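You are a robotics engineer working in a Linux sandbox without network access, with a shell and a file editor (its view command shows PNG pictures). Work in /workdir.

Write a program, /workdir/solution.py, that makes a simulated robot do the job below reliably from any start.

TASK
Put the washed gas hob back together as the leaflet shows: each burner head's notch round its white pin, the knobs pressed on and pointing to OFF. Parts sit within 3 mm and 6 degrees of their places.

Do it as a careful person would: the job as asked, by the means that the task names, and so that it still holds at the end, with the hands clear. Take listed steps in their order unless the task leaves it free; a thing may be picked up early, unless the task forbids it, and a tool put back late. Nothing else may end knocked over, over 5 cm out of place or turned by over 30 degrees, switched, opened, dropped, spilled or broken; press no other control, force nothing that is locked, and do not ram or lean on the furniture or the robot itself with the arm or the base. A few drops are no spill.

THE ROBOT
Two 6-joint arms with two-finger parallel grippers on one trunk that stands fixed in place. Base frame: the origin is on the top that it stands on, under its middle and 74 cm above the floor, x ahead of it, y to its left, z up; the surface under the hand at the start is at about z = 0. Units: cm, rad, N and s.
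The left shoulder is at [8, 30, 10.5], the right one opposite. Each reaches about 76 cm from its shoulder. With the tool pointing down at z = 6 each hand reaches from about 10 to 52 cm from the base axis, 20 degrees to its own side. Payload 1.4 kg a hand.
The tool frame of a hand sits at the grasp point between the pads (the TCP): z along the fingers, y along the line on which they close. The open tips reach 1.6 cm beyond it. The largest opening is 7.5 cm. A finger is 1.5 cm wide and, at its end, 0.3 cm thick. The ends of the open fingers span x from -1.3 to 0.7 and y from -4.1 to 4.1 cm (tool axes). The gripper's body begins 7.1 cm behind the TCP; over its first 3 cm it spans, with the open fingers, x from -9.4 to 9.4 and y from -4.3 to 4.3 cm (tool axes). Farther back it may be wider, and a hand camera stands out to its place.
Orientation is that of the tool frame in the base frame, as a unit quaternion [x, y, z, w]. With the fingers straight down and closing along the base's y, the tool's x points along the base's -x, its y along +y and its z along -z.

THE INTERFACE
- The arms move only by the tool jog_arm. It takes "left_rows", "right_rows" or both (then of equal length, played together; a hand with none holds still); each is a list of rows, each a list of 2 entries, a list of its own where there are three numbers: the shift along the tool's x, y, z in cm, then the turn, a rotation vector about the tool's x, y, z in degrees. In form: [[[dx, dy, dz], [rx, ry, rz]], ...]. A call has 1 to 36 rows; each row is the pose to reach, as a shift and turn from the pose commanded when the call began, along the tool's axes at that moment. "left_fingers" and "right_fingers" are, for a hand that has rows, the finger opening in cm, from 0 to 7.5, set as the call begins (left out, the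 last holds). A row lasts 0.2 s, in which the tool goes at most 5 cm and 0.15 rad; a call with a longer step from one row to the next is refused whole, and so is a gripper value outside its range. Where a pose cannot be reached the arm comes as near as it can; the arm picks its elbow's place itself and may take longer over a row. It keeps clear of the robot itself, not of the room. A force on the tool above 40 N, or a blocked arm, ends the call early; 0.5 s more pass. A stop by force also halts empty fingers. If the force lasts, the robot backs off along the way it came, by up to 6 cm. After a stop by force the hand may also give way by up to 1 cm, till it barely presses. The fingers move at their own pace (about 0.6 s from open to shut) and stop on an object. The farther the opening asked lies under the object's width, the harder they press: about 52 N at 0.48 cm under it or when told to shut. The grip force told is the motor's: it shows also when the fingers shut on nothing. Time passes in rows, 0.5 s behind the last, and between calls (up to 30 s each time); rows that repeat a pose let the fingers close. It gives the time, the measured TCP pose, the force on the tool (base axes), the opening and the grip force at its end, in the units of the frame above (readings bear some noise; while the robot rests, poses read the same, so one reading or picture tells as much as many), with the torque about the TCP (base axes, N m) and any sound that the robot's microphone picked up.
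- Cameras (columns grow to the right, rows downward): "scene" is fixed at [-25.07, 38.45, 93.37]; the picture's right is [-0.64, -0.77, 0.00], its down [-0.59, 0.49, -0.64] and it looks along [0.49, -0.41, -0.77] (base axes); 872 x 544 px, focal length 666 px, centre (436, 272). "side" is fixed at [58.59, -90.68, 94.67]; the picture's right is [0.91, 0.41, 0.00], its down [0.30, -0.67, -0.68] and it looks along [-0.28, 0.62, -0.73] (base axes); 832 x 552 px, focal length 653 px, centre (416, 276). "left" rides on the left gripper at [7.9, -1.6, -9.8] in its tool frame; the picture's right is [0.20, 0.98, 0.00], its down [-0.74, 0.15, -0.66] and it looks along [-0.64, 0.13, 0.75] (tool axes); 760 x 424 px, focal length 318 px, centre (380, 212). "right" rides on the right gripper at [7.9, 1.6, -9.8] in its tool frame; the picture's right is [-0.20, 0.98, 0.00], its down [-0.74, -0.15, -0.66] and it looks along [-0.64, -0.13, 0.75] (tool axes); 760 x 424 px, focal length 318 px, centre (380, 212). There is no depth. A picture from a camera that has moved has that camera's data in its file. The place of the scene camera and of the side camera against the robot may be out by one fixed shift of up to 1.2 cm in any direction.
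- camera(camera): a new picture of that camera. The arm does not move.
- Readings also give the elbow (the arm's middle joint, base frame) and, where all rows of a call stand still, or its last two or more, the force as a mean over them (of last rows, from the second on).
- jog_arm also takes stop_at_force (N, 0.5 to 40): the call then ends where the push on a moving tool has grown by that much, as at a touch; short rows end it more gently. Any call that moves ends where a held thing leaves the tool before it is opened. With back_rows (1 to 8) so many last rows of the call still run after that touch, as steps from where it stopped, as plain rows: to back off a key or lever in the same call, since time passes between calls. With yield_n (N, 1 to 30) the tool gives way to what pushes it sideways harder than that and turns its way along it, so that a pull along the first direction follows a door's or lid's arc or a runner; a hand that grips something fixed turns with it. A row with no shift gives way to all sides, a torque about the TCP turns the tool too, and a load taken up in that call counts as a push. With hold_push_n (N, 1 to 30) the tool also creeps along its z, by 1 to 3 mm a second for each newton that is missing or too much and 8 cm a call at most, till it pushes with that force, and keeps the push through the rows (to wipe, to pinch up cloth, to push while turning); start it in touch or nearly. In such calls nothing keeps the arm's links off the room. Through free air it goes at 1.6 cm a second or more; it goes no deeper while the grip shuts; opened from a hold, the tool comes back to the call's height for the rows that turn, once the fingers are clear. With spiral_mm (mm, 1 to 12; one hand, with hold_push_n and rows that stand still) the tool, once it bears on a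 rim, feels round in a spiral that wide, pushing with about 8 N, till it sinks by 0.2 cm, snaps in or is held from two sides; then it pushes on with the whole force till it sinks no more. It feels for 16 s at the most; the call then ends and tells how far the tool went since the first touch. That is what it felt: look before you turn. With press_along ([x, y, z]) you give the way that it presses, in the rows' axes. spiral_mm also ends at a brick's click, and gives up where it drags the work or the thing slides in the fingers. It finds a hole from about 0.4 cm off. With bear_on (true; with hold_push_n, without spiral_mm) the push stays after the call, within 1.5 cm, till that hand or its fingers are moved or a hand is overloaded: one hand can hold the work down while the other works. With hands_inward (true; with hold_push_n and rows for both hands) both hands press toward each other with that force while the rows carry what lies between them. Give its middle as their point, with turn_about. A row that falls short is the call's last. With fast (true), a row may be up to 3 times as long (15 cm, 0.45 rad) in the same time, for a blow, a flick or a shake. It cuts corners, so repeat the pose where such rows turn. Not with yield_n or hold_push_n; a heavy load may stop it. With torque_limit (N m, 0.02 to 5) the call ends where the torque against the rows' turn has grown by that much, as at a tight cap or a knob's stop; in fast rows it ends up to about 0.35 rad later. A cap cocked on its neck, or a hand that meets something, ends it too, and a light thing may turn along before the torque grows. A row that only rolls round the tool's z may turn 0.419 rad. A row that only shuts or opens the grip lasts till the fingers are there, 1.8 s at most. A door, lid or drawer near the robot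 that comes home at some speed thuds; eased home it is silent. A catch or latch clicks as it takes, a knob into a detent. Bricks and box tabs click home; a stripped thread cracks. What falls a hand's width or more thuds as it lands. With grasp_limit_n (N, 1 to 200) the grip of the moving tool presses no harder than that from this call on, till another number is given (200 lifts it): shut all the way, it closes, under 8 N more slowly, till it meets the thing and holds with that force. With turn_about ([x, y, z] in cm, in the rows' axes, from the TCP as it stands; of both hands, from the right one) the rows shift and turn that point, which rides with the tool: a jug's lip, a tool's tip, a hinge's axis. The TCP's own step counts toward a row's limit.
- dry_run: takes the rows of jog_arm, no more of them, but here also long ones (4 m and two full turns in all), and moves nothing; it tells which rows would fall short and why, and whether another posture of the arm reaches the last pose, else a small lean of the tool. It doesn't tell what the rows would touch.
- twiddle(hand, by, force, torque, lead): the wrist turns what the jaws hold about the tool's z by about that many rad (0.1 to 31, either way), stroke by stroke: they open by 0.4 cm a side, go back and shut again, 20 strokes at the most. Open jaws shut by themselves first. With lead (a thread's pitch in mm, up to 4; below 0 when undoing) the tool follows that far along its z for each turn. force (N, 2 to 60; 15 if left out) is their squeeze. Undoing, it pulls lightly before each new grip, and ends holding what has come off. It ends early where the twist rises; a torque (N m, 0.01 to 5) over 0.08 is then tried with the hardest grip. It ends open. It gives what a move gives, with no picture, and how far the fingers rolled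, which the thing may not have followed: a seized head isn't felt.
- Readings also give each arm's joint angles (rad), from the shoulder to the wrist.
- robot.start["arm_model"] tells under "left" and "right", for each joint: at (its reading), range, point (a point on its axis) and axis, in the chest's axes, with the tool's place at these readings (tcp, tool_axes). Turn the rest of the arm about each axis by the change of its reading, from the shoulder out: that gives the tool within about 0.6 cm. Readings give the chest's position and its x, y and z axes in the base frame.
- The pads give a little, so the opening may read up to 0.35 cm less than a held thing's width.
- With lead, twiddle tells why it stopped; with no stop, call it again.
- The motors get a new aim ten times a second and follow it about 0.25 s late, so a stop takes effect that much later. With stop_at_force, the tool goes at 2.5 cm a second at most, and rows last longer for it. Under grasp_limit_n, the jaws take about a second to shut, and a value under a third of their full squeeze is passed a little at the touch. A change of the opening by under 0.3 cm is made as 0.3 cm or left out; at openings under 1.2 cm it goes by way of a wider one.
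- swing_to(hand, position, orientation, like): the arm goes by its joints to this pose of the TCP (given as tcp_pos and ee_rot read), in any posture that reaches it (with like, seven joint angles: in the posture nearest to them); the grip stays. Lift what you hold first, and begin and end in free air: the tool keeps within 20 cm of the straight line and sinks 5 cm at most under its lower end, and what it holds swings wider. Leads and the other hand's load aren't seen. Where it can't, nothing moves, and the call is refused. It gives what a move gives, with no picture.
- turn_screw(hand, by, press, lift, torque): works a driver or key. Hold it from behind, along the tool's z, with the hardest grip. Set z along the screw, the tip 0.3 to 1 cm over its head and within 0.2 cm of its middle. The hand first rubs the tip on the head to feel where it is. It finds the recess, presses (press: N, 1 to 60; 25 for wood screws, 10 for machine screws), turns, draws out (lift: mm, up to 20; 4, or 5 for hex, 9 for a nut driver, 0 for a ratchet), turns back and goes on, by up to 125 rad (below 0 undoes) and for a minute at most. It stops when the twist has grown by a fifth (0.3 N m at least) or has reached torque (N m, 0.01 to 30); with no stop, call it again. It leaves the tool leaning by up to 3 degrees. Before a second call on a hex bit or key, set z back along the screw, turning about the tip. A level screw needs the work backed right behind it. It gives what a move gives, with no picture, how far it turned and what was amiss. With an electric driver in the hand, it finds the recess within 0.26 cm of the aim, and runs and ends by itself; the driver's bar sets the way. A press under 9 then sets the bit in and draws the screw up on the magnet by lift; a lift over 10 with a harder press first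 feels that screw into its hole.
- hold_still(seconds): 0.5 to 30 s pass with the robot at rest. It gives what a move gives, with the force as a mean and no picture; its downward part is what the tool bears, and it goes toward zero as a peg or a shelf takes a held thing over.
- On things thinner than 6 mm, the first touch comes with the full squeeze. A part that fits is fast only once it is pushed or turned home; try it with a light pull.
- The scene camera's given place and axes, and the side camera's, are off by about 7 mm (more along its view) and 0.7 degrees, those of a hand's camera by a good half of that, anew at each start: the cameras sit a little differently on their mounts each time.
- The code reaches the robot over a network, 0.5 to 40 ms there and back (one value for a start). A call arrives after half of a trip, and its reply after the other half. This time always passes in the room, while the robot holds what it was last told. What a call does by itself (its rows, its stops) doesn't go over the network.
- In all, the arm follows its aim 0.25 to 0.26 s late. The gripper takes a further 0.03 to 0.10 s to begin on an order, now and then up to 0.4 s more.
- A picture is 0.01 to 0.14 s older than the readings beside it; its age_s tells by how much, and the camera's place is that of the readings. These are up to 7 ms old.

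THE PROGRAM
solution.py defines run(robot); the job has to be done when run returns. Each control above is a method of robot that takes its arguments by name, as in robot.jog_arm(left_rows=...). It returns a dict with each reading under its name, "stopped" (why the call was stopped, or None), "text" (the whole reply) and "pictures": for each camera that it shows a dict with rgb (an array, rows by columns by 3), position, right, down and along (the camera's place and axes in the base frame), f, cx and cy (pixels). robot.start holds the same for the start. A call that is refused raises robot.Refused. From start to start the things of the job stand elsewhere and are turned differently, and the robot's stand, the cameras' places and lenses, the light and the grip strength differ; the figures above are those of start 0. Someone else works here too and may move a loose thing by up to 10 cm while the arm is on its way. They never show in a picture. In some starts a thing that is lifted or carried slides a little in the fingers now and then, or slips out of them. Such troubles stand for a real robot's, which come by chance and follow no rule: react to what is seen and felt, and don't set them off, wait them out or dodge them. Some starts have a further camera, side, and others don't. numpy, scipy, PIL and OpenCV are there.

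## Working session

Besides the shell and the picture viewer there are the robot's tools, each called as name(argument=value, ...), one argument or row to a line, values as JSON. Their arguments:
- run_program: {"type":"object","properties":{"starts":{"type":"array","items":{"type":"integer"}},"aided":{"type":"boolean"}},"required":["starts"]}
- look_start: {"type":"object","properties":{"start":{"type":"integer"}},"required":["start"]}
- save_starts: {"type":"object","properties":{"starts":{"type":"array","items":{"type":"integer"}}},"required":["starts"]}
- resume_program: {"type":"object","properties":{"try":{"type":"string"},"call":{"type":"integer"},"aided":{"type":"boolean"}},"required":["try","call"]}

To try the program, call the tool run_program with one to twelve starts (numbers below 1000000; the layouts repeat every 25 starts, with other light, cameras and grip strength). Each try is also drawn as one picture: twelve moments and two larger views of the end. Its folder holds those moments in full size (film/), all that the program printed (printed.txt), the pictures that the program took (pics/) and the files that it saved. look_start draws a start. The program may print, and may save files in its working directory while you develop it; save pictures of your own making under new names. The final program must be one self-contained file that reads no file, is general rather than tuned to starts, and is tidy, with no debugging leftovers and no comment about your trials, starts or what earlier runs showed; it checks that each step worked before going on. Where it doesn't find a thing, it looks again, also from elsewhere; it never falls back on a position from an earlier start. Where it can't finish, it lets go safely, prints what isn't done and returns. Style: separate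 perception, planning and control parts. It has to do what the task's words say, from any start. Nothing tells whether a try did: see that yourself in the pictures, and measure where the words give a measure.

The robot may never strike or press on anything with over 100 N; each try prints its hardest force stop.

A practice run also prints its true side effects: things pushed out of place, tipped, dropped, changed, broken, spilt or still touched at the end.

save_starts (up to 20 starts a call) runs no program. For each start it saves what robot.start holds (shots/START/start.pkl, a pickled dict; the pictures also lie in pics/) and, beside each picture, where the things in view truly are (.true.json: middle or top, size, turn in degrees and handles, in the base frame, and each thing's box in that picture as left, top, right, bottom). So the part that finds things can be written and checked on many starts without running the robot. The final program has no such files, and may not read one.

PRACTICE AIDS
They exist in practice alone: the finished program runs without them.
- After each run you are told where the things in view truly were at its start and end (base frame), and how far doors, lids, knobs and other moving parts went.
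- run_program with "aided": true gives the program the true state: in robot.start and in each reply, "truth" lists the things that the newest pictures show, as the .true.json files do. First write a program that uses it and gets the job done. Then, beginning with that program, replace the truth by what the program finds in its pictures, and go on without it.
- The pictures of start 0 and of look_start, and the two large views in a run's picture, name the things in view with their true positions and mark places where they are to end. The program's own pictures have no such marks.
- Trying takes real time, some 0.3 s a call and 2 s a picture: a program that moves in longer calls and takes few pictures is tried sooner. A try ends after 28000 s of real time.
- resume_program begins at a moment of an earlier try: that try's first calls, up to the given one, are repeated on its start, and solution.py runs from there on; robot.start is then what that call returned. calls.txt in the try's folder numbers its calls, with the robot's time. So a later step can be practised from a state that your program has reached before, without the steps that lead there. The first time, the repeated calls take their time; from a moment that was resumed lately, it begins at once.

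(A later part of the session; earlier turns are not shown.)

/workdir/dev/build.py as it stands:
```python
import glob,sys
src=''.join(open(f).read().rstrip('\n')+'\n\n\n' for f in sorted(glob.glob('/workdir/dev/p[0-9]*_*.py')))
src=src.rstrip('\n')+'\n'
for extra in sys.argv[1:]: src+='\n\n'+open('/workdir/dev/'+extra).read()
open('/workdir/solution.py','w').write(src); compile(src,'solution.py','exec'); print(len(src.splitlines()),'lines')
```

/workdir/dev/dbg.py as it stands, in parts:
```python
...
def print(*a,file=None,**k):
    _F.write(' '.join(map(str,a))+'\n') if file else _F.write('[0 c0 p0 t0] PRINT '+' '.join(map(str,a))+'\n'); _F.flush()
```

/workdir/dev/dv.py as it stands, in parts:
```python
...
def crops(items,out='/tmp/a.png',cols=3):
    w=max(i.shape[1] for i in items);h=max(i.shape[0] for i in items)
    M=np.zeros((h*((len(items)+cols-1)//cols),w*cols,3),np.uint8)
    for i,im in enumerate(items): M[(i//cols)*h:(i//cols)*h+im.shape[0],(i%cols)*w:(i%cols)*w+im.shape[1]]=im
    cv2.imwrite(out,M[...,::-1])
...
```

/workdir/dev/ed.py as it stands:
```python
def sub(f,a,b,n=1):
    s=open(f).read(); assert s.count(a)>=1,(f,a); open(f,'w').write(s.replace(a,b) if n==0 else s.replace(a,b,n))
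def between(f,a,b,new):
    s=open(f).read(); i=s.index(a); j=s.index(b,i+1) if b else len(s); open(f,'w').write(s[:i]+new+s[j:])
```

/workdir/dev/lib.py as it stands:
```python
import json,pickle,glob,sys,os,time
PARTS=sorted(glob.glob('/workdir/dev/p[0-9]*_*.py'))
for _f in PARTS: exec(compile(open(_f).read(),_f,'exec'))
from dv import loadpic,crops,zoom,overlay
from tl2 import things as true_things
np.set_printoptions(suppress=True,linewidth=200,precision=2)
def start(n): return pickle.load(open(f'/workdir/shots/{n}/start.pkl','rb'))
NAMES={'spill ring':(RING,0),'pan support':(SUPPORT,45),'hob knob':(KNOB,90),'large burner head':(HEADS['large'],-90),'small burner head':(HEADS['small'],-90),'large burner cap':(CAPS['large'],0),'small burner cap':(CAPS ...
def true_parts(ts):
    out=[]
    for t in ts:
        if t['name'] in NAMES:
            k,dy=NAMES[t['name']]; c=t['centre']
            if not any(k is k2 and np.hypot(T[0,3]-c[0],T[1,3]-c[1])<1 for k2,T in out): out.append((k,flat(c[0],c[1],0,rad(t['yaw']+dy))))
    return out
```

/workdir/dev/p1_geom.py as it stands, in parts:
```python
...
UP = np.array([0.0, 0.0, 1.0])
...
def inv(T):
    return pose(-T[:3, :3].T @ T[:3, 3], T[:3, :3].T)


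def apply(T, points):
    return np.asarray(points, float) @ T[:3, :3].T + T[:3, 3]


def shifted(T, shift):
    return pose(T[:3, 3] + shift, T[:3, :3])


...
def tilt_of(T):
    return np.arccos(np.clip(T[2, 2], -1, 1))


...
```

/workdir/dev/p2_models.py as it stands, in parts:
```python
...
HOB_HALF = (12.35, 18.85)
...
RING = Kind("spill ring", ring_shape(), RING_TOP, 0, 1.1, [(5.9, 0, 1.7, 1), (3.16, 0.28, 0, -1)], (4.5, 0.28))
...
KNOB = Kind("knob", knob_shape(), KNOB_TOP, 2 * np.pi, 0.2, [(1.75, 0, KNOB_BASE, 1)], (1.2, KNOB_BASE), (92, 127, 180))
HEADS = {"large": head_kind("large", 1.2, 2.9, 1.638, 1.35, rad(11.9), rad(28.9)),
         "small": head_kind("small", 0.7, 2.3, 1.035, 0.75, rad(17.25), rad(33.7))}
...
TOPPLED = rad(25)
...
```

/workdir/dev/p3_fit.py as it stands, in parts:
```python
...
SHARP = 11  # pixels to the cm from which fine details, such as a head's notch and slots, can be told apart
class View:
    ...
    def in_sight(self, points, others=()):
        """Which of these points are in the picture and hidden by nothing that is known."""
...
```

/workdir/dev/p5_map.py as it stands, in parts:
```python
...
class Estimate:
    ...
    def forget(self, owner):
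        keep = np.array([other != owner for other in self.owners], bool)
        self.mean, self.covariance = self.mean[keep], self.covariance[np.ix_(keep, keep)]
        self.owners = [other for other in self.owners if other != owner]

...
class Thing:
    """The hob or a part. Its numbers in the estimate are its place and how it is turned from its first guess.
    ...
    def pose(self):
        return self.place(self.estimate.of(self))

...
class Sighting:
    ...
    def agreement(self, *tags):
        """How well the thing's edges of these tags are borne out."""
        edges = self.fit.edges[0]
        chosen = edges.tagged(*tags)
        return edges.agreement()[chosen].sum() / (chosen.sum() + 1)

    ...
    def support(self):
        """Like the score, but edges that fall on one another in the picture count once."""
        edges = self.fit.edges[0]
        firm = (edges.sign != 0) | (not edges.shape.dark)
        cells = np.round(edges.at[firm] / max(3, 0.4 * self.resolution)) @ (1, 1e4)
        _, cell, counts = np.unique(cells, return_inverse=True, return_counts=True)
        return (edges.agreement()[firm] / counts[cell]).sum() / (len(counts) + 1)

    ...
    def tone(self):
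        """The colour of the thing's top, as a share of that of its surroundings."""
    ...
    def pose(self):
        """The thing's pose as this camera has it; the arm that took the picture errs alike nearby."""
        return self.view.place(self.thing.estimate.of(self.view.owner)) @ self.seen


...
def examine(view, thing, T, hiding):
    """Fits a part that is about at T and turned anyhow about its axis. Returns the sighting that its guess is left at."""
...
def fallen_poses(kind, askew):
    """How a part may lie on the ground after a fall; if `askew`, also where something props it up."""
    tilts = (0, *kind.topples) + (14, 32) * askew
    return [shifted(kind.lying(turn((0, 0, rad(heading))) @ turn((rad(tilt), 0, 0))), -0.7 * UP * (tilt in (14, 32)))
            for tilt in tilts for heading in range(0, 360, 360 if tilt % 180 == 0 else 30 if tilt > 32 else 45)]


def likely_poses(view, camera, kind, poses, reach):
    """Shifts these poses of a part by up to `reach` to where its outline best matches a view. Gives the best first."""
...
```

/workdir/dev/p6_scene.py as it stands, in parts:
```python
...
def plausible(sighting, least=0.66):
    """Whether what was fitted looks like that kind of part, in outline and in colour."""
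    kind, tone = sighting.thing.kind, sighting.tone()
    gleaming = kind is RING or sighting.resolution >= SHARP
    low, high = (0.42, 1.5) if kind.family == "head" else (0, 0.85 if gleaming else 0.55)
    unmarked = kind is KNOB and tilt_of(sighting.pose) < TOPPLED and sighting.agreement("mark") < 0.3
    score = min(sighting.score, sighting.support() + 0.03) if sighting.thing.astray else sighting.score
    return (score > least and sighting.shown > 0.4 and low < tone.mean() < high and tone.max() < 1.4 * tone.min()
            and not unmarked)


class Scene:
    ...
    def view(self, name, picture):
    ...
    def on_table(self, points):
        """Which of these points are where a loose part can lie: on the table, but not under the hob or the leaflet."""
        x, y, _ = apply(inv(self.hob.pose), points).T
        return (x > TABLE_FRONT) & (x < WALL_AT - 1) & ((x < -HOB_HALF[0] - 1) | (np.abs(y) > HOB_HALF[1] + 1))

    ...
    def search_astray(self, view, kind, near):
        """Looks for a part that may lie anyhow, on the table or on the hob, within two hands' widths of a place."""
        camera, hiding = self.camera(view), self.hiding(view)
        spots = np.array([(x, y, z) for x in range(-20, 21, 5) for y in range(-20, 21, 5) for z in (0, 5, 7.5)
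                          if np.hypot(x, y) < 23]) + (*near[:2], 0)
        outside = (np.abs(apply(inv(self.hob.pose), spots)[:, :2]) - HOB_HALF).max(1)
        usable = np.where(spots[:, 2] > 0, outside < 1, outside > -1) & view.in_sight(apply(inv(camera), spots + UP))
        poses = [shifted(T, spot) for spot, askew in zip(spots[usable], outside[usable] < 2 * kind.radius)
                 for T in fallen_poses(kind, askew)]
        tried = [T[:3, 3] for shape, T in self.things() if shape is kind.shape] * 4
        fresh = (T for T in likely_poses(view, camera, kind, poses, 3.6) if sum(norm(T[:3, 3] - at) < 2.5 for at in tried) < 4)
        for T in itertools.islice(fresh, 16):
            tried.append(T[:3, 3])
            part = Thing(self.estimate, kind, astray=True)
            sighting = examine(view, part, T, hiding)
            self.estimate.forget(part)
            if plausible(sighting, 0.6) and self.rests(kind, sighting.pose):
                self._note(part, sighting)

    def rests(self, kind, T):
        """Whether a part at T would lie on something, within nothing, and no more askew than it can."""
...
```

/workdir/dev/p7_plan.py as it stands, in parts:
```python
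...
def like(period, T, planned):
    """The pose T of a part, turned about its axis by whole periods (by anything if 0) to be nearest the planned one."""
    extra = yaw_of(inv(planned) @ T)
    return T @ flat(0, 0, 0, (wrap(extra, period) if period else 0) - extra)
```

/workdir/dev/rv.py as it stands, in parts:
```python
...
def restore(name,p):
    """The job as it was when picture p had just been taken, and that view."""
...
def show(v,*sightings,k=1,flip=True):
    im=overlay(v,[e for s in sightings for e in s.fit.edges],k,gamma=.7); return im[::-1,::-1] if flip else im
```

```bash
cd /workdir/dev; cat dbg.py; cat /tmp/q.py; cat rv.py; cat sm tr; cat s24.py
```

```text
import pickle,time,traceback,resource
np.set_printoptions(suppress=True,linewidth=220,precision=2)
CAP=1500
class Rec:
    def __init__(s,robot): s.r=robot; s.start=robot.start; s.Refused=robot.Refused; s.log=[]; s.t=0; s.truth=None; s.npic=0
    def __getattr__(s,n):
        f=getattr(s.r,n)
        def g(**k):
            if s.t>CAP: raise RuntimeError('cap')
            try: r=f(**k)
            except s.Refused as e:
                say('REFUSED',n,e); s.log.append((n,k,str(e))); raise
            s.t=r.get('t',s.t); s.truth=r.get('truth',s.truth); s.npic+=n=='camera'
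            if n=='jog_arm' and 'out of reach' in r['text']: say('SHORT',r['text'].split('can: ')[1].split('\n')[0])
            if r.get('stopped'): say('STOPPED',n,r['stopped'])
            for l in r['text'].split('\n'):
                if 'sound' in l or 'heard' in l or 'click' in l or 'thud' in l: say('SOUND',l)
            s.log.append((n,k,{a:({c:{x:y for x,y in p.items() if x!='rgb'} for c,p in b.items()} if a=='pictures' else b) for a,b in r.items()})); return r
        return g
_T0=time.time(); _R=None; _F=open('trace.txt','w'); _SNAP=[]
def say(*a):
    print('[%d c%d p%d t%.0f]'%(time.time()-_T0,len(_R.log),_R.npic,_R.t),*a,file=_F,flush=True)
def fmt(v): return '(%.2f %.2f %.2f | %.1f %.1f %.1f)'%(*v[:3],*np.degrees(v[3:]))
def hook(owner,name,before=None,after=None):
    f=getattr(owner,name) if owner else globals()[name]
    def g(*a,**k):
        if before: before(*a,**k)
        try: r=f(*a,**k)
        except Mishap as e:
            if not hasattr(e,'told'): e.told=1; say('MISHAP in',name,e)
            raise
        if after: after(r,*a,**k)
        return r
    setattr(owner,name,g) if owner else globals().__setitem__(name,g)
def parts(sc): return ' '.join('%s%s(%.0f,%.0f)%.2f'%(p.kind.name[0],p.kind.family[:2]+'*'*p.astray,*p.pose[:2,3],p.merit) for p in sc.loose)
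def sg(s): return s and 'sc %.2f n %d sur %.1f dbt %.2f'%(s.score,s.fit.count,s.surprise,s.doubt)
hook(Job,'prepare',after=lambda r,j: say('hob',fmt(twist(j.scene.hob.pose))))
hook(Job,'comb',after=lambda r,j,v: say('comb',v.owner,parts(j.scene)))
hook(Job,'serve',lambda j,s: say('=== serve',s[0].name,'rss',resource.getrusage(0).ru_maxrss//1024,'cpu %.0f'%time.process_time()))
hook(Job,'move')
hook(Job,'reach',after=lambda r,j,h,p,*a: r or say('NO PATH',h.side,p))
hook(Job,'recover',lambda j,h: say('RECOVER',h.side,h.load and h.load.name,'w',h.opening,'at',j.scene.arm(h).tool(h.q)[:3,3]))
hook(Hand,'press',lambda h,f: say('  press',f,np.round(h.nominal.effort(h.q,h.held[:3,3],-f),2)))
hook(Job,'inspect',after=lambda r,j,h,s,p: say('  inspect',r is not None and fmt(twist(inv(p)@r))))
hook(Job,'locate'); hook(Job,'free_hand'); hook(Job,'let_go',lambda j,h: say('LET GO')); hook(Job,'rise'); hook(Hand,'play')
hook(Job,'engage',after=lambda r,j,h: say('engage',h.side,np.degrees(j.scene.estimate.of(h.side)[:6]),j.scene.estimate.of(h.side)[6:]))
hook(Job,'watch',after=lambda r,j,h,p: say('  watch',p.kind.name,sg(r),fmt(twist(r.pose)),'in tool',fmt(twist(h.mount@r.seen))[:20]))
hook(Job,'pick',lambda j,g,p: say('pick',g.hand.side,'cost %.1f'%g.cost,'lean %.0f'%np.degrees(np.pi-tilt_of(g.hold.tool)),'at',g.hold.tool[:3,3],'open',g.hold.opening),
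     lambda r,j,g,p: say('  held vs plan',fmt(twist(g.hold.tool@g.hand.held)),'width',g.hand.opening))
hook(Job,'gauge',after=lambda r,j,h,p: say('  gauge',fmt(r[1]),'lag',(h.nominal.tool(h.q)-h.nominal.tool(h.posture))[:3,3],'w',h.opening))
hook(Hand,'bear_down',lambda h,a,g,t: say('  bear down',len(g)))
hook(Job,'insert',lambda j,h,s: say('insert',s.name))
hook(Job,'put_down',lambda j,h,s: say('put down',len(s),s[:1,:2,3]))
hook(Job,'confirm',after=lambda r,j,h,s,p: say('CONFIRMED',s.name,fmt(twist(inv(p)@j.scene.placed[-1][1]))))
hook(None,'measure',after=lambda r,v,k,e,*a: say('    measure',sg(r),fmt(twist(inv(e)@r.seen))))
hook(Scene,'sight_hob',after=lambda r,*a: say('    hob',sg(r)))
def state(j):
    sc=j.scene; things=([sc.hob] if sc.hob else [])+sc.loose
    own=[o if isinstance(o,str) else next((i for i,t in enumerate(things) if t is o),-1) for o in sc.estimate.owners]
    return dict(mean=sc.estimate.mean.copy(),cov=sc.estimate.covariance.astype(np.float64),owners=own,
        things=[{**{k:v for k,v in vars(t).items() if k not in('estimate','kind','shape')},'kind':t.kind.name} for t in things],
        hands={s:dict(q=h.q,mount=h.mount,opening=h.opening,load=h.load and h.load.name,held=h.held,posture=h.posture,aim=h.aim,bias=h.bias.copy(),hold=h.hold and dict(vars(h.hold))) for s,h in sc.hands.items()},
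        lost=(j.lost and j.lost.name,j.lost_at),open=[s.name for s in j.open_seats],busy=j.busy and j.busy.side)
def snap(r,j,name):
    sc=j.scene
    _SNAP.append(dict(state=state(j),pic=_R.npic,call=len(_R.log),name=name,truth=_R.truth,camera=sc.camera(r),hob=sc.hob and sc.hob.pose,
        placed=[(next(k.name for k in KINDS if k.shape is s),T) for s,T in sc.placed],
        hand=name in sc.hands and dict(q=r.q,mount=r.mount,opening=r.opening,load=sc.hands[name].load and sc.hands[name].load.name,held=sc.hands[name].held,errors=sc.estimate.of(name))))
hook(Job,'look',after=snap)
_run=run
def run(robot):
    global _R
    _R=Rec(robot)
    try: _run(_R)
    except Exception: say(traceback.format_exc()); print('EXC',traceback.format_exc()[-300:])
    finally: say('end','rss',resource.getrusage(0).ru_maxrss//1024,'cpu %.0f'%time.process_time()); pickle.dump((_R.log,_SNAP),open('log.pkl','wb'))
def print(*a,file=None,**k):
    _F.write(' '.join(map(str,a))+'\n') if file else _F.write('[0 c0 p0 t0] PRINT '+' '.join(map(str,a))+'\n'); _F.flush()
from rv import *
j,v=restore('020_start19',48); sc=j.scene; kind=HEADS['small']; sc.fallen={kind}
t=time.time(); sc.search_astray(v,kind,np.array([13.7,-50,0])); print(time.time()-t,[(p.kind.name,twist(p.pose),p.merit,np.degrees(tilt_of(p.pose))) for p in sc.parts(kind)])
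part=sc.parts(kind)[0]
t=time.time(); s=sc.sight_part(v,part); print(time.time()-t,s.score,s.support(),s.agreement('spigot'),twist(s.pose),part.examined,part.toppled)
for h in j.hands:
    t=time.time(); sc.keep(v); g=plan_righting(sc,part,h,[]); print(time.time()-t,g.cost,g.hold and (twist(g.goal),np.degrees(tilt_of(g.goal)),[np.degrees(np.arctan2(-T[2,0],-T[2,2])) for T in (g.origin@g.hold.tool,g.goal@g.hold.tool)]))
crops([show(v,s,k=2)],cols=1)
from lib import *
KN={k.name:k for k in KINDS}
class Run:
    def __init__(s,name):
        s.dir=f"/workdir/runs/{name}"; s.log,s.snaps=pickle.load(open(s.dir+'/log.pkl','rb'))
        s.files=[f for f in sorted(glob.glob(s.dir+'/pics/*.png'),key=lambda f:int(os.path.basename(f).split('_')[0])) if not os.path.basename(f).startswith('000')]
        s.files=s.files[len(s.files)-len(s.snaps):]
    def view(s,p):
        sn=s.snaps[p-1]; v=View(loadpic(s.files[p-1])); h=sn['hand']
        if h: v.mount=h['mount']; v.blockers=[(shape,inv(h['mount'])@pose((0,sign*h['opening']/2,0))) for sign,shape in FINGERS.items()]+[(PALM,inv(h['mount']))]
        return v,sn
    def draw(s,p,extra=(),k=2,gamma=.7,hob=True):
        v,sn=s.view(p); h=sn['hand']; W=inv(sn['camera']); items=list(extra)
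        if h and h['load']: items.append((KN[h['load']].shape,inv(h['mount'])@h['held']))
        if hob and p<len(s.snaps) and sn['hob'] is not None:
            items+=[(HOB.shape,W@sn['hob'])]+[(KN[n].shape,W@sn['hob']@T) for n,T in sn['placed']]
        return overlay(v,[Edges(v,sh,T,[i for i in items if i[0] is not sh or i[1] is not T]).measure(2) for sh,T in items],k,gamma=gamma)
if __name__=='__main__':
    r=Run(sys.argv[1]); mode=sys.argv[2]; ps=list(map(int,sys.argv[3:]))
    if mode=='raw': crops([r.view(p)[0].rgb.astype(np.uint8)[::-1,::-1] for p in ps],cols=2)
    else: crops([r.draw(p,hob=mode=='hob')[::-1,::-1] for p in ps],cols=1)
class _Robot:
    class Refused(Exception): pass
def restore(name,p):
    """The job as it was when picture p had just been taken, and that view."""
    r=Run(name); snaps=pickle.load(open(r.dir+'/snaps.pkl','rb')) if os.path.exists(r.dir+'/snaps.pkl') else r.snaps
    sn=snaps[p-1]; S=sn['state']; rob=_Robot(); rob.start=start(int(name.split('start')[1])%25); j=Job(rob); sc=j.scene; things=[]
    for t in S['things']:
        T=Thing(sc.estimate,KN.get(t['kind'],HOB)); vars(T).update({k:v for k,v in t.items() if k!='kind'}); things.append(T)
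    sc.hob,sc.loose=things[0],things[1:]; sc.estimate.mean=S['mean'].copy(); sc.estimate.covariance=S['cov'].copy()
    sc.estimate.owners=[o if isinstance(o,str) else things[o] if o>=0 else None for o in S['owners']]
    for s in sc.hands:
        if len(sc.estimate.index(s))==9:
            E=sc.estimate; E.mean=np.r_[E.mean,0,0]; E.covariance=block_diag(E.covariance,np.eye(2)*float(os.environ.get('TILT',1e-5))**2); E.owners+=[s,s]
    sc.placed=[(KN[n].shape,T) for n,T in sn['placed']]
    for s,h in S['hands'].items():
        H=sc.hands[s]; vars(H).update(h); H.load=KN.get(h['load'])
        if h['hold']: H.hold=Hold.__new__(Hold); vars(H.hold).update(h['hold'])
    j.open_seats=[s for s in j.open_seats if s.name in S['open']]; j.busy=sc.hands.get(S['busy']); j.truth=sn['truth']
    return j,sc.view(sn['name'],loadpic(r.files[p-1]))
def show(v,*sightings,k=1,flip=True):
    im=overlay(v,[e for s in sightings for e in s.fit.edges],k,gamma=.7); return im[::-1,::-1] if flip else im
#!/usr/bin/env python3
# sm BATCH : one summary line for each run
import sys,glob,re
for d in sorted(glob.glob(f'/workdir/runs/{sys.argv[1]}_*'),key=lambda d:int(d.split('start')[1])):
    try: L=open(d+'/trace.txt').read().split('\n')
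    except OSError: print(d,'no trace'); continue
    t=re.findall(r' t(\d+)\]',L[-2]); s=''
    for l in L:
        if '] pick' in l: s+=' '+l.split('] pick ')[1][0]+re.search(r'lean (-?\d+)',l)[1]
        if 'bear down' in l: s+='.'
        if 'put down' in l: s+='v'
        if 'CONFIRMED' in l: s+='+'
        if 'MISHAP' in l: s+='!'
    print(d.split('_')[-1],'t',*t,'ok',s.count('+'),s)
    for l in L:
        if 'MISHAP' in l or 'Error' in l: print('     ',re.sub(r'^\[\d+ ','[',l)[:130])
#!/bin/bash
# tr RUN [pattern-to-keep] [from] [count]
grep -v "measure\|hob sc\|engage" /workdir/runs/$1/trace.txt | grep -E "${2:-.}" | tail -n +${3:-1} | head -n ${4:-60} | cut -c1-${W:-150}
from lib import *
import re
# per confirmed part: measured offset and true offset, both in the hob's frame
H=pickle.load(open('hobs.pkl','rb')); rows={}
for d in sorted(sum((glob.glob(f'/workdir/runs/{b}_*') for b in sys.argv[1].split(',')),[])):
    try: log,sn=pickle.load(open(d+'/log.pkl','rb'))
    except Exception: continue
    n=int(d.split('start')[1])%25; P=H[n][0]; last=None
    hob=[t for s in sn for t in (s['truth'] or []) if t['name'].endswith('hob')]
    for l in open(d+'/trace.txt'):
        m=re.match(r'\[\d+ c\d+ p(\d+).*?\]\s+inspect \((\S+) (\S+) (\S+)',l)
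        if m: last=int(m[1]),np.array(m.groups()[1:],float)
        if 'CONFIRMED' in l:
            name=l.split('CONFIRMED ')[1].split(' (')[0]; seat=[s for st in STEPS for s in st if s.name==name][0]; p=last[0]
            if p>=len(sn) or not sn[p-1]['truth']: continue
            T=sn[p]['placed'][-1][1]; place=like(seat.kind,seat.pose,T) if seat.kind.period else flat(*seat.pose[:3,3],yaw_of(T))
            meas=place[:3,:3]@last[1]
            c=[np.array(t['centre']) for t in sn[p-1]['truth'] if t['name'] in NAMES and NAMES[t['name']][0] is seat.kind]
            at=min(c,key=lambda e:norm(e[:2]-(P@seat.pose)[:2,3])); true=apply(inv(P),at)[:2]-seat.pose[:2,3]
            rows.setdefault(seat.kind.family,[]).append((*meas[:2],*true))
            if re.search(sys.argv[2],name): print(d[-11:],name[4:9],'meas',meas[:2],'true',true,'%.2f'%norm(true))
for f,r in rows.items():
    r=np.array(r); print(f,len(r),'meas',r[:,:2].mean(0),r[:,:2].std(0),'true',r[:,2:].mean(0),r[:,2:].std(0),'err',(r[:,:2]-r[:,2:]).mean(0),(r[:,:2]-r[:,2:]).std(0))
```

```bash
cd /workdir/dev; cat > /tmp/e.py <<'E'
from ed import *
sub('p5_map.py',"(0, *kind.topples) + (14, 32) * askew","(0, *kind.topples, 14, 32) if askew else (0, *kind.topples)")
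sub('s24.py',"like(seat.kind,","like(seat.kind.period,")
E
./py /tmp/e.py; ./py /tmp/q.py
```

```text
26.253056287765503 [('small burner head', array([72.81, 51.87,  0.  ,  0.  ,  0.  , -0.  ]), np.float64(0.5357530460291816), np.float64(0.0))]Traceback (most recent call last):
  File "/tmp/q.py", line 5, in <module>
    t=time.time(); s=sc.sight_part(v,part); print(time.time()-t,s.score,s.support(),s.agreement('spigot'),twist(s.pose),part.examined,part.toppled)
                                                                ^^^^^^^
AttributeError: 'NoneType' object has no attribute 'score'
```

```bash
cd /workdir/dev; cat > /tmp/q2.py <<'E'
from rv import *
j,v=restore('020_start19',48); sc=j.scene; kind=HEADS['small']; sc.fallen={kind}
print([t for t in j.truth if 'head' in t['name']])
camera,hiding=sc.camera(v),sc.hiding(v)
near=np.array([13.7,-50,0])
spots = np.array([(x, y, z) for x in range(-20, 21, 5) for y in range(-20, 21, 5) for z in (0, 5, 7.5) if np.hypot(x, y) < 23]) + (*near[:2], 0)
outside = (np.abs(apply(inv(sc.hob.pose), spots)[:, :2]) - HOB_HALF).max(1)
usable = np.where(spots[:, 2] > 0, outside < 1, outside > -1) & v.in_sight(apply(inv(camera), spots + UP))
P = [shifted(T, spot) for spot, askew in zip(spots[usable], outside[usable] < 2 * kind.radius) for T in fallen_poses(kind, askew)]
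t=time.time(); L=likely_poses(v,camera,kind,P,3.6); print(len(P),len(L),time.time()-t)
S=[]
for T in L[:12]:
    part=Thing(sc.estimate,kind,astray=True); t=time.time(); s=examine(v,part,T,hiding); 
    print(T[:3,3],'%.0f'%np.degrees(tilt_of(T)),'->',s.pose[:3,3],'%.0f'%np.degrees(tilt_of(s.pose)),'sc %.2f sup %.2f shown %.2f'%(s.score,s.support(),s.shown),s.tone(),plausible(s,0.6),sc.rests(kind,s.pose),'%.1f'%(time.time()-t)); S.append(s)
    sc.estimate.forget(part)
crops([show(v,S[0],k=2)],cols=1)
E
./py /tmp/q2.py
```

```text
[{'name': 'large burner head', 'centre': [41.9, -16.5, 7.5], 'size': [5.6, 5.6, 2.6], 'yaw': -90.0, 'tilt': 0, 'foot_top_z': [6.2, 8.8]}, {'name': 'small burner head', 'centre': [12.6, -48.2, 2.2], 'size': [4.5, 4.4, 2.6], 'yaw': 64.0, 'tilt': 90, 'foot_top_z': [-0.8, 5.2]}]
780 231 1.4462740421295166
[ -9.41 -66.75   2.3 ] 90 -> [ -8.36 -66.61   2.59] 91 sc 0.68 sup 0.55 shown 0.88 [0.54 0.5  0.43] False False 2.0
[ -6.09 -50.44   2.3 ] 90 -> [ -5.13 -50.34   2.82] 90 sc 0.69 sup 0.51 shown 0.54 [0.63 0.59 0.54] False False 1.8
[  5.11 -31.11   2.3 ] 90 -> [  6.5  -33.31   3.  ] 94 sc 0.40 sup 0.39 shown 0.93 [0.37 0.37 0.38] False True 1.8
[ -6.12 -54.11   2.3 ] 90 -> [ -5.15 -54.04   2.99] 94 sc 0.50 sup 0.48 shown 0.52 [0.83 0.79 0.73] False False 1.7
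[ 13.93 -49.22   2.3 ] 90 -> [ 13.8  -49.17   2.19] 90 sc 0.67 sup 0.65 shown 1.00 [0.41 0.41 0.39] False True 1.7
[ 11.47 -48.06   2.57] 180 -> [ 12.47 -48.36   4.03] 174 sc 0.47 sup 0.50 shown 1.00 [0.37 0.37 0.35] False True 1.6
[ -6.6  -50.18   2.3 ] 90 -> [ -6.02 -50.34   2.26] 90 sc 0.69 sup 0.49 shown 0.57 [0.61 0.58 0.53] False False 1.7
[ -6.42 -54.26   2.3 ] 90 -> [ -5.67 -54.21   2.51] 91 sc 0.53 sup 0.53 shown 0.46 [0.73 0.67 0.63] False False 1.6
[ 13.4  -49.01   2.3 ] 90 -> [ 13.27 -48.9    2.28] 92 sc 0.40 sup 0.36 shown 1.00 [0.56 0.55 0.56] False True 1.6
[  0.61 -41.82   0.45] 37 -> [  0.95 -40.92   0.74] 37 sc 0.13 sup 0.20 shown 0.74 [1. 1. 1.] False True 0.1
[ 13.3  -48.71   2.3 ] 90 -> [ 13.27 -48.91   2.29] 92 sc 0.40 sup 0.35 shown 1.00 [0.55 0.55 0.55] False True 1.6
[  0.66 -51.46   0.45] 37 -> [  0.62 -52.12   0.66] 32 sc 0.56 sup 0.27 shown 0.83 [0.89 0.87 0.83] False True 1.9
```

```bash
cd /workdir/dev; sed -i 's/crops(\[show(v,S\[0\],k=2)\],cols=1)/crops([show(v,S[4],S[0],S[1],k=2)],cols=1)/' /tmp/q2.py; ./py /tmp/q2.py >/dev/null && echo ok
```

```text
ok
```

View /tmp/a.png

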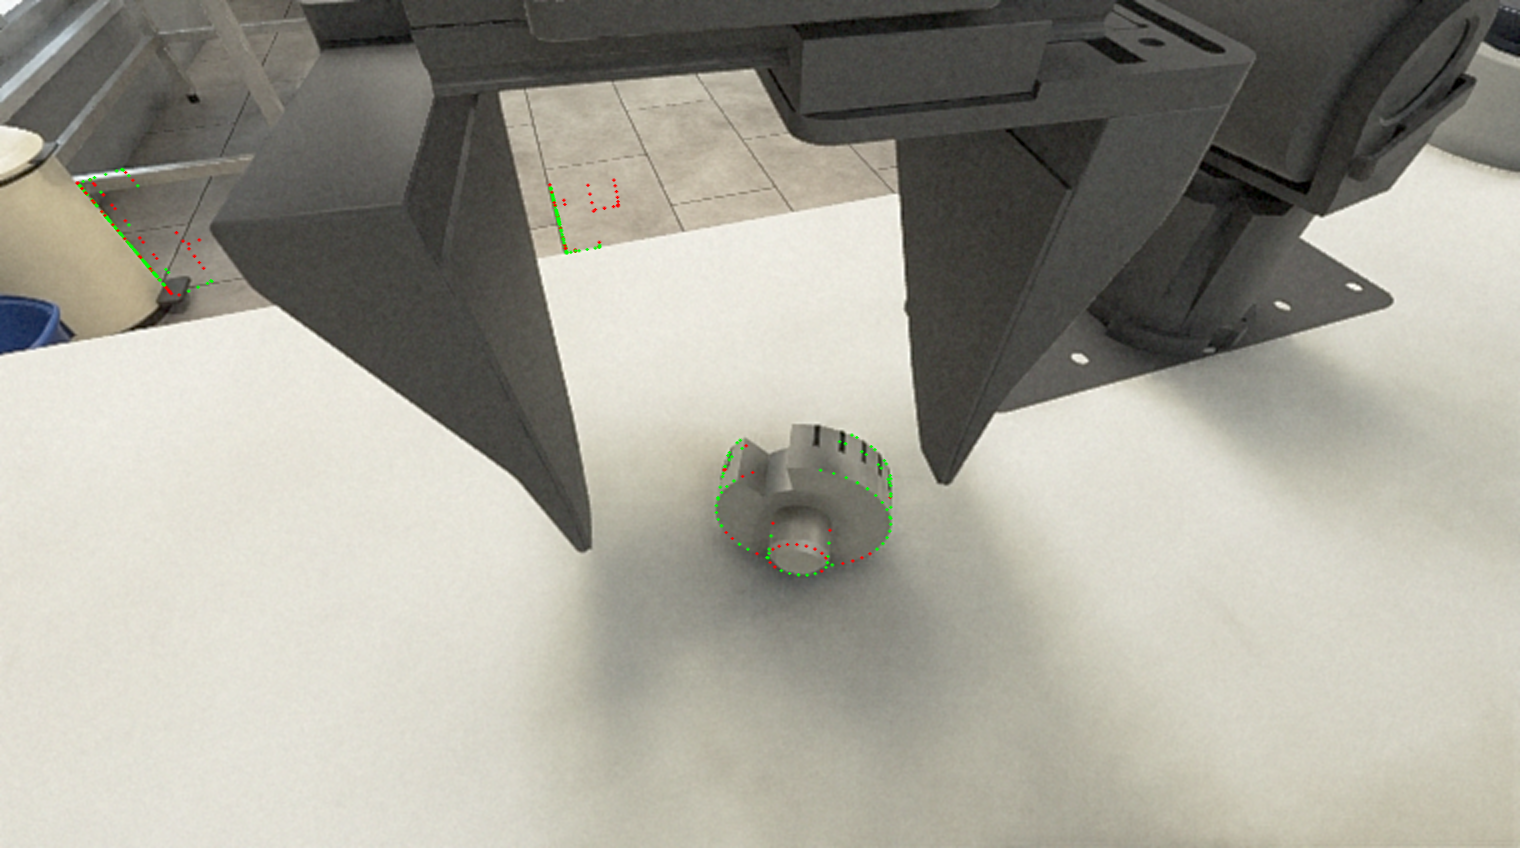

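```bash
cd /workdir/dev; cat > /tmp/e.py <<'E'
from ed import *
sub('p6_scene.py','''    gleaming = kind is RING or sighting.resolution >= SHARP
    low, high = (0.42, 1.5) if kind.family == "head" else (0, 0.85 if gleaming else 0.55)
    unmarked = kind is KNOB and tilt_of(sighting.pose) < TOPPLED and sighting.agreement("mark") < 0.3
''','''    gleaming, upright = kind is RING or sighting.resolution >= SHARP, tilt_of(sighting.pose) < TOPPLED
    low, high = (0.42 if upright else 0.28, 1.5) if kind.family == "head" else (0, 0.85 if gleaming else 0.55)
    unmarked = kind is KNOB and upright and sighting.agreement("mark") < 0.3
''')
sub('p6_scene.py','''        usable = np.where(spots[:, 2] > 0, outside < 1, outside > -1) & view.in_sight(apply(inv(camera), spots + UP))
''','''        usable = np.where(spots[:, 2] > 0, outside < 1, self.on_table(spots) | (np.abs(outside) <= 1))
        usable &= view.in_sight(apply(inv(camera), spots + UP))
''')
E
./py /tmp/e.py; ./py /tmp/q.py
```

```text
23.94087314605713 [('small burner head', array([ 13.8 , -49.17,   2.19,  -0.18,  -1.58,  -0.55]), np.float64(0.60410422027371), np.float64(89.79729472836934)), ('small burner head', array([72.81, 51.87,  0.  ,  0.  ,  0.  , -0.  ]), np.float64(0.5357530460291816), np.float64(0.0))]
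15.022084951400757 0.6728133451136142 0.6264441938728113 0.8028850645614058 [ 13.76 -49.13   2.27  -0.19  -1.65  -0.53] True True
1.3696374893188477 inf None
2.7778618335723877 6.946675534859956 (array([ 16.86, -42.24,   0.26,  -0.15,  -0.11,  -2.32]), np.float64(8.557380673487666), [np.float64(40.000000000000036), np.float64(-45.0)])
```

```bash
cd /workdir/dev; mkdir -p bak/v4; cp p*_*.py bak/v4/; python3 build.py dbg.py topple.py
```

```text
2525 lines
```

run_program(
  starts=[0,3,7,12],
  aided=true,
)

```text
start 0: the program ran to its end; ended at 800 s after 392 calls; force stops 0; side effects: none; picture: runs/021_start0/film.png
truly, at the start (base frame, cm): spill ring middle [34.0, 8.6, 0.9], turned -135.0 degrees; large burner head middle [21.4, -14.4, 1.3], turned 97.0 degrees; large burner cap middle [20.4, -22.9, 0.8], turned 177.0 degrees; pan support middle [56.7, 24.8, 3.1], turned 157.0 degrees; spill ring middle [37.2, -48.7, 0.9], turned -81.0 degrees; small burner head middle [18.8, -31.1, 1.3], turned -55.0 degrees; small burner cap middle [19.1, 19.8, 0.8], turned -8.0 degrees; pan support middle [15.1, -63.2, 3.1], turned 94.0 degrees; hob knob middle [48.7, 4.4, 1.5], turned 179.0 degrees; hob knob middle [14.9, -38.9, 1.5], turned 134.0 degrees; new spray plate middle [39.5, 50.5, 0.8], turned -90.0 degrees; hob leaflet middle [63.8, -23.9, 13.3], turned -92.0 degrees; limescaled spray plate middle [28.5, 50.5, 0.8], turned -90.0 degrees; clamping knob middle [18.5, 51.5, 0.9], turned -90.0 degrees; spray head leaflet middle [56.4, 65.5, 13.3], turned -90.0 degrees
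truly, at the end (base frame, cm): spill ring middle [34.0, 8.6, 0.9], turned -135.0 degrees; large burner head middle [21.3, -14.6, 1.3], turned 98.0 degrees; large burner cap middle [34.1, 36.2, 0.8], turned -14.0 degrees; pan support middle [56.7, 24.8, 3.1], turned 157.0 degrees; spill ring middle [37.2, -48.7, 0.9], turned -81.0 degrees; small burner head middle [15.9, -0.1, 1.3], turned -15.0 degrees; small burner cap middle [21.7, 48.4, 0.8], turned 92.0 degrees; pan support middle [15.1, -63.2, 3.1], turned 94.0 degrees; hob knob middle [48.7, 4.4, 1.5], turned 179.0 degrees; hob knob middle [26.2, -56.5, 1.3], turned -60.0 degrees; clamping knob middle [18.5, 51.5, 0.9], turned -90.0 degrees; limescaled spray plate middle [28.5, 50.5, 0.8], turned -90.0 degrees; new spray plate middle [39.5, 50.5, 0.8], turned -90.0 degrees; spray guard middle [18.5, 79.0, 1.3], turned -90.0 degrees

start 3: the program ran to its end; ended at 500 s after 255 calls; force stops 0; side effects: none; picture: runs/021_start3/film.png
truly, at the start (base frame, cm): spill ring middle [51.7, 9.1, 0.9], turned -101.0 degrees; large burner head middle [43.6, 25.1, 1.3], turned -151.0 degrees; large burner cap middle [22.8, -67.1, 0.8], turned 10.0 degrees; pan support middle [28.1, 26.6, 3.1], turned 139.0 degrees; spill ring middle [31.5, -49.4, 0.9], turned -130.0 degrees; small burner head middle [17.3, -30.4, 1.3], turned -39.0 degrees; small burner cap middle [31.2, 1.9, 0.8], turned 103.0 degrees; pan support middle [50.3, -68.1, 3.1], turned -4.0 degrees; hob knob middle [21.0, -6.1, 1.5], turned -75.0 degrees; hob knob middle [7.3, -43.4, 1.5], turned -10.0 degrees; new spray plate middle [39.5, 50.5, 0.8], turned -90.0 degrees; hob leaflet middle [63.5, -25.2, 13.3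], turned -89.0 degrees; limescaled spray plate middle [28.5, 50.5, 0.8], turned -90.0 degrees; clamping knob middle [18.5, 51.5, 0.9], turned -90.0 degrees; spray head leaflet middle [56.4, 65.5, 13.3], turned -90.0 degrees
truly, at the end (base frame, cm): spill ring middle [51.7, 9.1, 0.9], turned -101.0 degrees; large burner head middle [43.6, 25.1, 1.3], turned -151.0 degrees; large burner cap middle [17.3, -48.1, 0.8], turned 39.0 degrees; pan support middle [33.1, 28.8, 3.1], turned 138.0 degrees; spill ring middle [31.5, -49.4, 0.9], turned -130.0 degrees; small burner head middle [26.7, 8.7, 1.3], turned -45.0 degrees; small burner cap middle [14.1, -57.5, 0.8], turned -144.0 degrees; pan support middle [50.3, -68.1, 3.1], turned -4.0 degrees; hob knob middle [8.4, -2.7, 1.5], turned -77.0 degrees; hob knob middle [7.3, -43.4, 1.5], turned -10.0 degrees; clamping knob middle [18.5, 51.5, 0.9], turned -90.0 degrees; limescaled spray plate middle [28.5, 50.5, 0.8], turned -90.0 degrees; new spray plate middle [39.5, 50.5, 0.8], turned -90.0 degrees

start 7: the program ran to its end; ended at 1331 s after 314 calls; force stops 0; side effects: none; picture: runs/021_start7/film.png
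truly, at the start (base frame, cm): spill ring middle [36.7, 2.9, 0.9], turned 83.0 degrees; large burner head middle [22.7, -16.3, 1.3], turned -167.0 degrees; large burner cap middle [24.3, -51.8, 0.8], turned 157.0 degrees; pan support middle [32.6, 21.5, 3.1], turned -3.0 degrees; spill ring middle [40.8, -52.9, 0.9], turned -92.0 degrees; small burner head middle [1.6, -51.4, 1.3], turned 61.0 degrees; small burner cap middle [22.7, -4.7, 0.8], turned -75.0 degrees; pan support middle [30.5, -72.2, 3.1], turned 6.0 degrees; hob knob middle [6.5, 14.4, 1.5], turned 32.0 degrees; hob knob middle [24.2, -33.6, 1.5], turned -15.0 degrees; new spray plate middle [39.5, 45.5, 0.8], turned -90.0 degrees; limescaled spray plate middle [28.5, 45.5, 0.8], turned -90.0 degrees; hob leaflet middle [63.4, -28.3, 13.3], turned -86.0 degrees; clamping knob middle [18.5, 46.5, 0.9], turned -90.0 degrees; spray head leaflet middle [56.4, 60.5, 13.3], turned -90.0 degrees
truly, at the end (base frame, cm): spill ring middle [36.7, 2.9, 0.9], turned 83.0 degrees; large burner head middle [22.7, -16.3, 1.3], turned -167.0 degrees; large burner cap middle [17.7, -57.7, 0.8], turned 136.0 degrees; pan support middle [32.6, 21.5, 3.1], turned -3.0 degrees; spill ring middle [40.8, -52.9, 0.9], turned -92.0 degrees; small burner head middle [15.5, 9.8, 2.2], turned -5.0 degrees; small burner cap middle [22.7, -4.7, 0.8], turned -75.0 degrees; pan support middle [30.5, -72.2, 3.1], turned 6.0 degrees; hob knob middle [6.5, 14.4, 1.5], turned 32.0 degrees; hob knob middle [24.2, -33.6, 1.5], turned -15.0 degrees

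start 12: the program ran to its end; ended at 761 s after 355 calls; force stops 1, the hardest at 40 N; side effects: none; picture: runs/021_start12/film.png
truly, at the start (base frame, cm): spill ring middle [34.5, 4.9, 0.9], turned -93.0 degrees; large burner head middle [20.1, 26.4, 1.3], turned -50.0 degrees; large burner cap middle [14.7, -8.6, 0.8], turned 89.0 degrees; pan support middle [37.8, 26.6, 3.1], turned -93.0 degrees; spill ring middle [54.6, -46.7, 0.9], turned 168.0 degrees; small burner head middle [25.4, -54.7, 1.3], turned 12.0 degrees; small burner cap middle [21.8, 3.4, 0.8], turned -32.0 degrees; pan support middle [44.4, -66.9, 3.1], turned -168.0 degrees; hob knob middle [22.5, -36.4, 1.5], turned -63.0 degrees; hob knob middle [40.4, -46.5, 1.5], turned 119.0 degrees; new spray plate middle [39.5, 50.5, 0.8], turned -90.0 degrees; limescaled spray plate middle [28.5, 50.5, 0.8], turned -90.0 degrees; clamping knob middle [18.5, 51.5, 0.9], turned -90.0 degrees; bearing ring middle [28.5, -81.0, 0.5], turned -90.0 degrees; bearing ring middle [28.5, -88.5, 0.5], turned -90.0 degrees; thumb nut middle [36.5, -85.0, 0.9], turned -90.0 degrees
truly, at the end (base frame, cm): spill ring middle [34.5, 4.9, 0.9], turned -93.0 degrees; large burner head middle [26.1, 15.1, 1.3], turned 110.0 degrees; large burner cap middle [14.6, -48.4, 0.8], turned 19.0 degrees; pan support middle [37.8, 26.6, 3.1], turned -93.0 degrees; spill ring middle [54.6, -46.7, 0.9], turned 168.0 degrees; small burner head middle [14.6, -57.1, 1.3], turned 179.0 degrees; small burner cap middle [13.2, 61.1, 0.8], turned -76.0 degrees; pan support middle [44.4, -66.9, 3.1], turned -168.0 degrees; hob knob middle [19.3, 9.0, 1.5], turned -127.0 degrees; hob knob middle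 [40.4, -46.5, 1.5], turned 119.0 degrees; clamping knob middle [18.5, 51.5, 0.9], turned -90.0 degrees; limescaled spray plate middle [28.5, 50.5, 0.8], turned -90.0 degrees; new spray plate middle [39.5, 50.5, 0.8], turned -90.0 degrees
```

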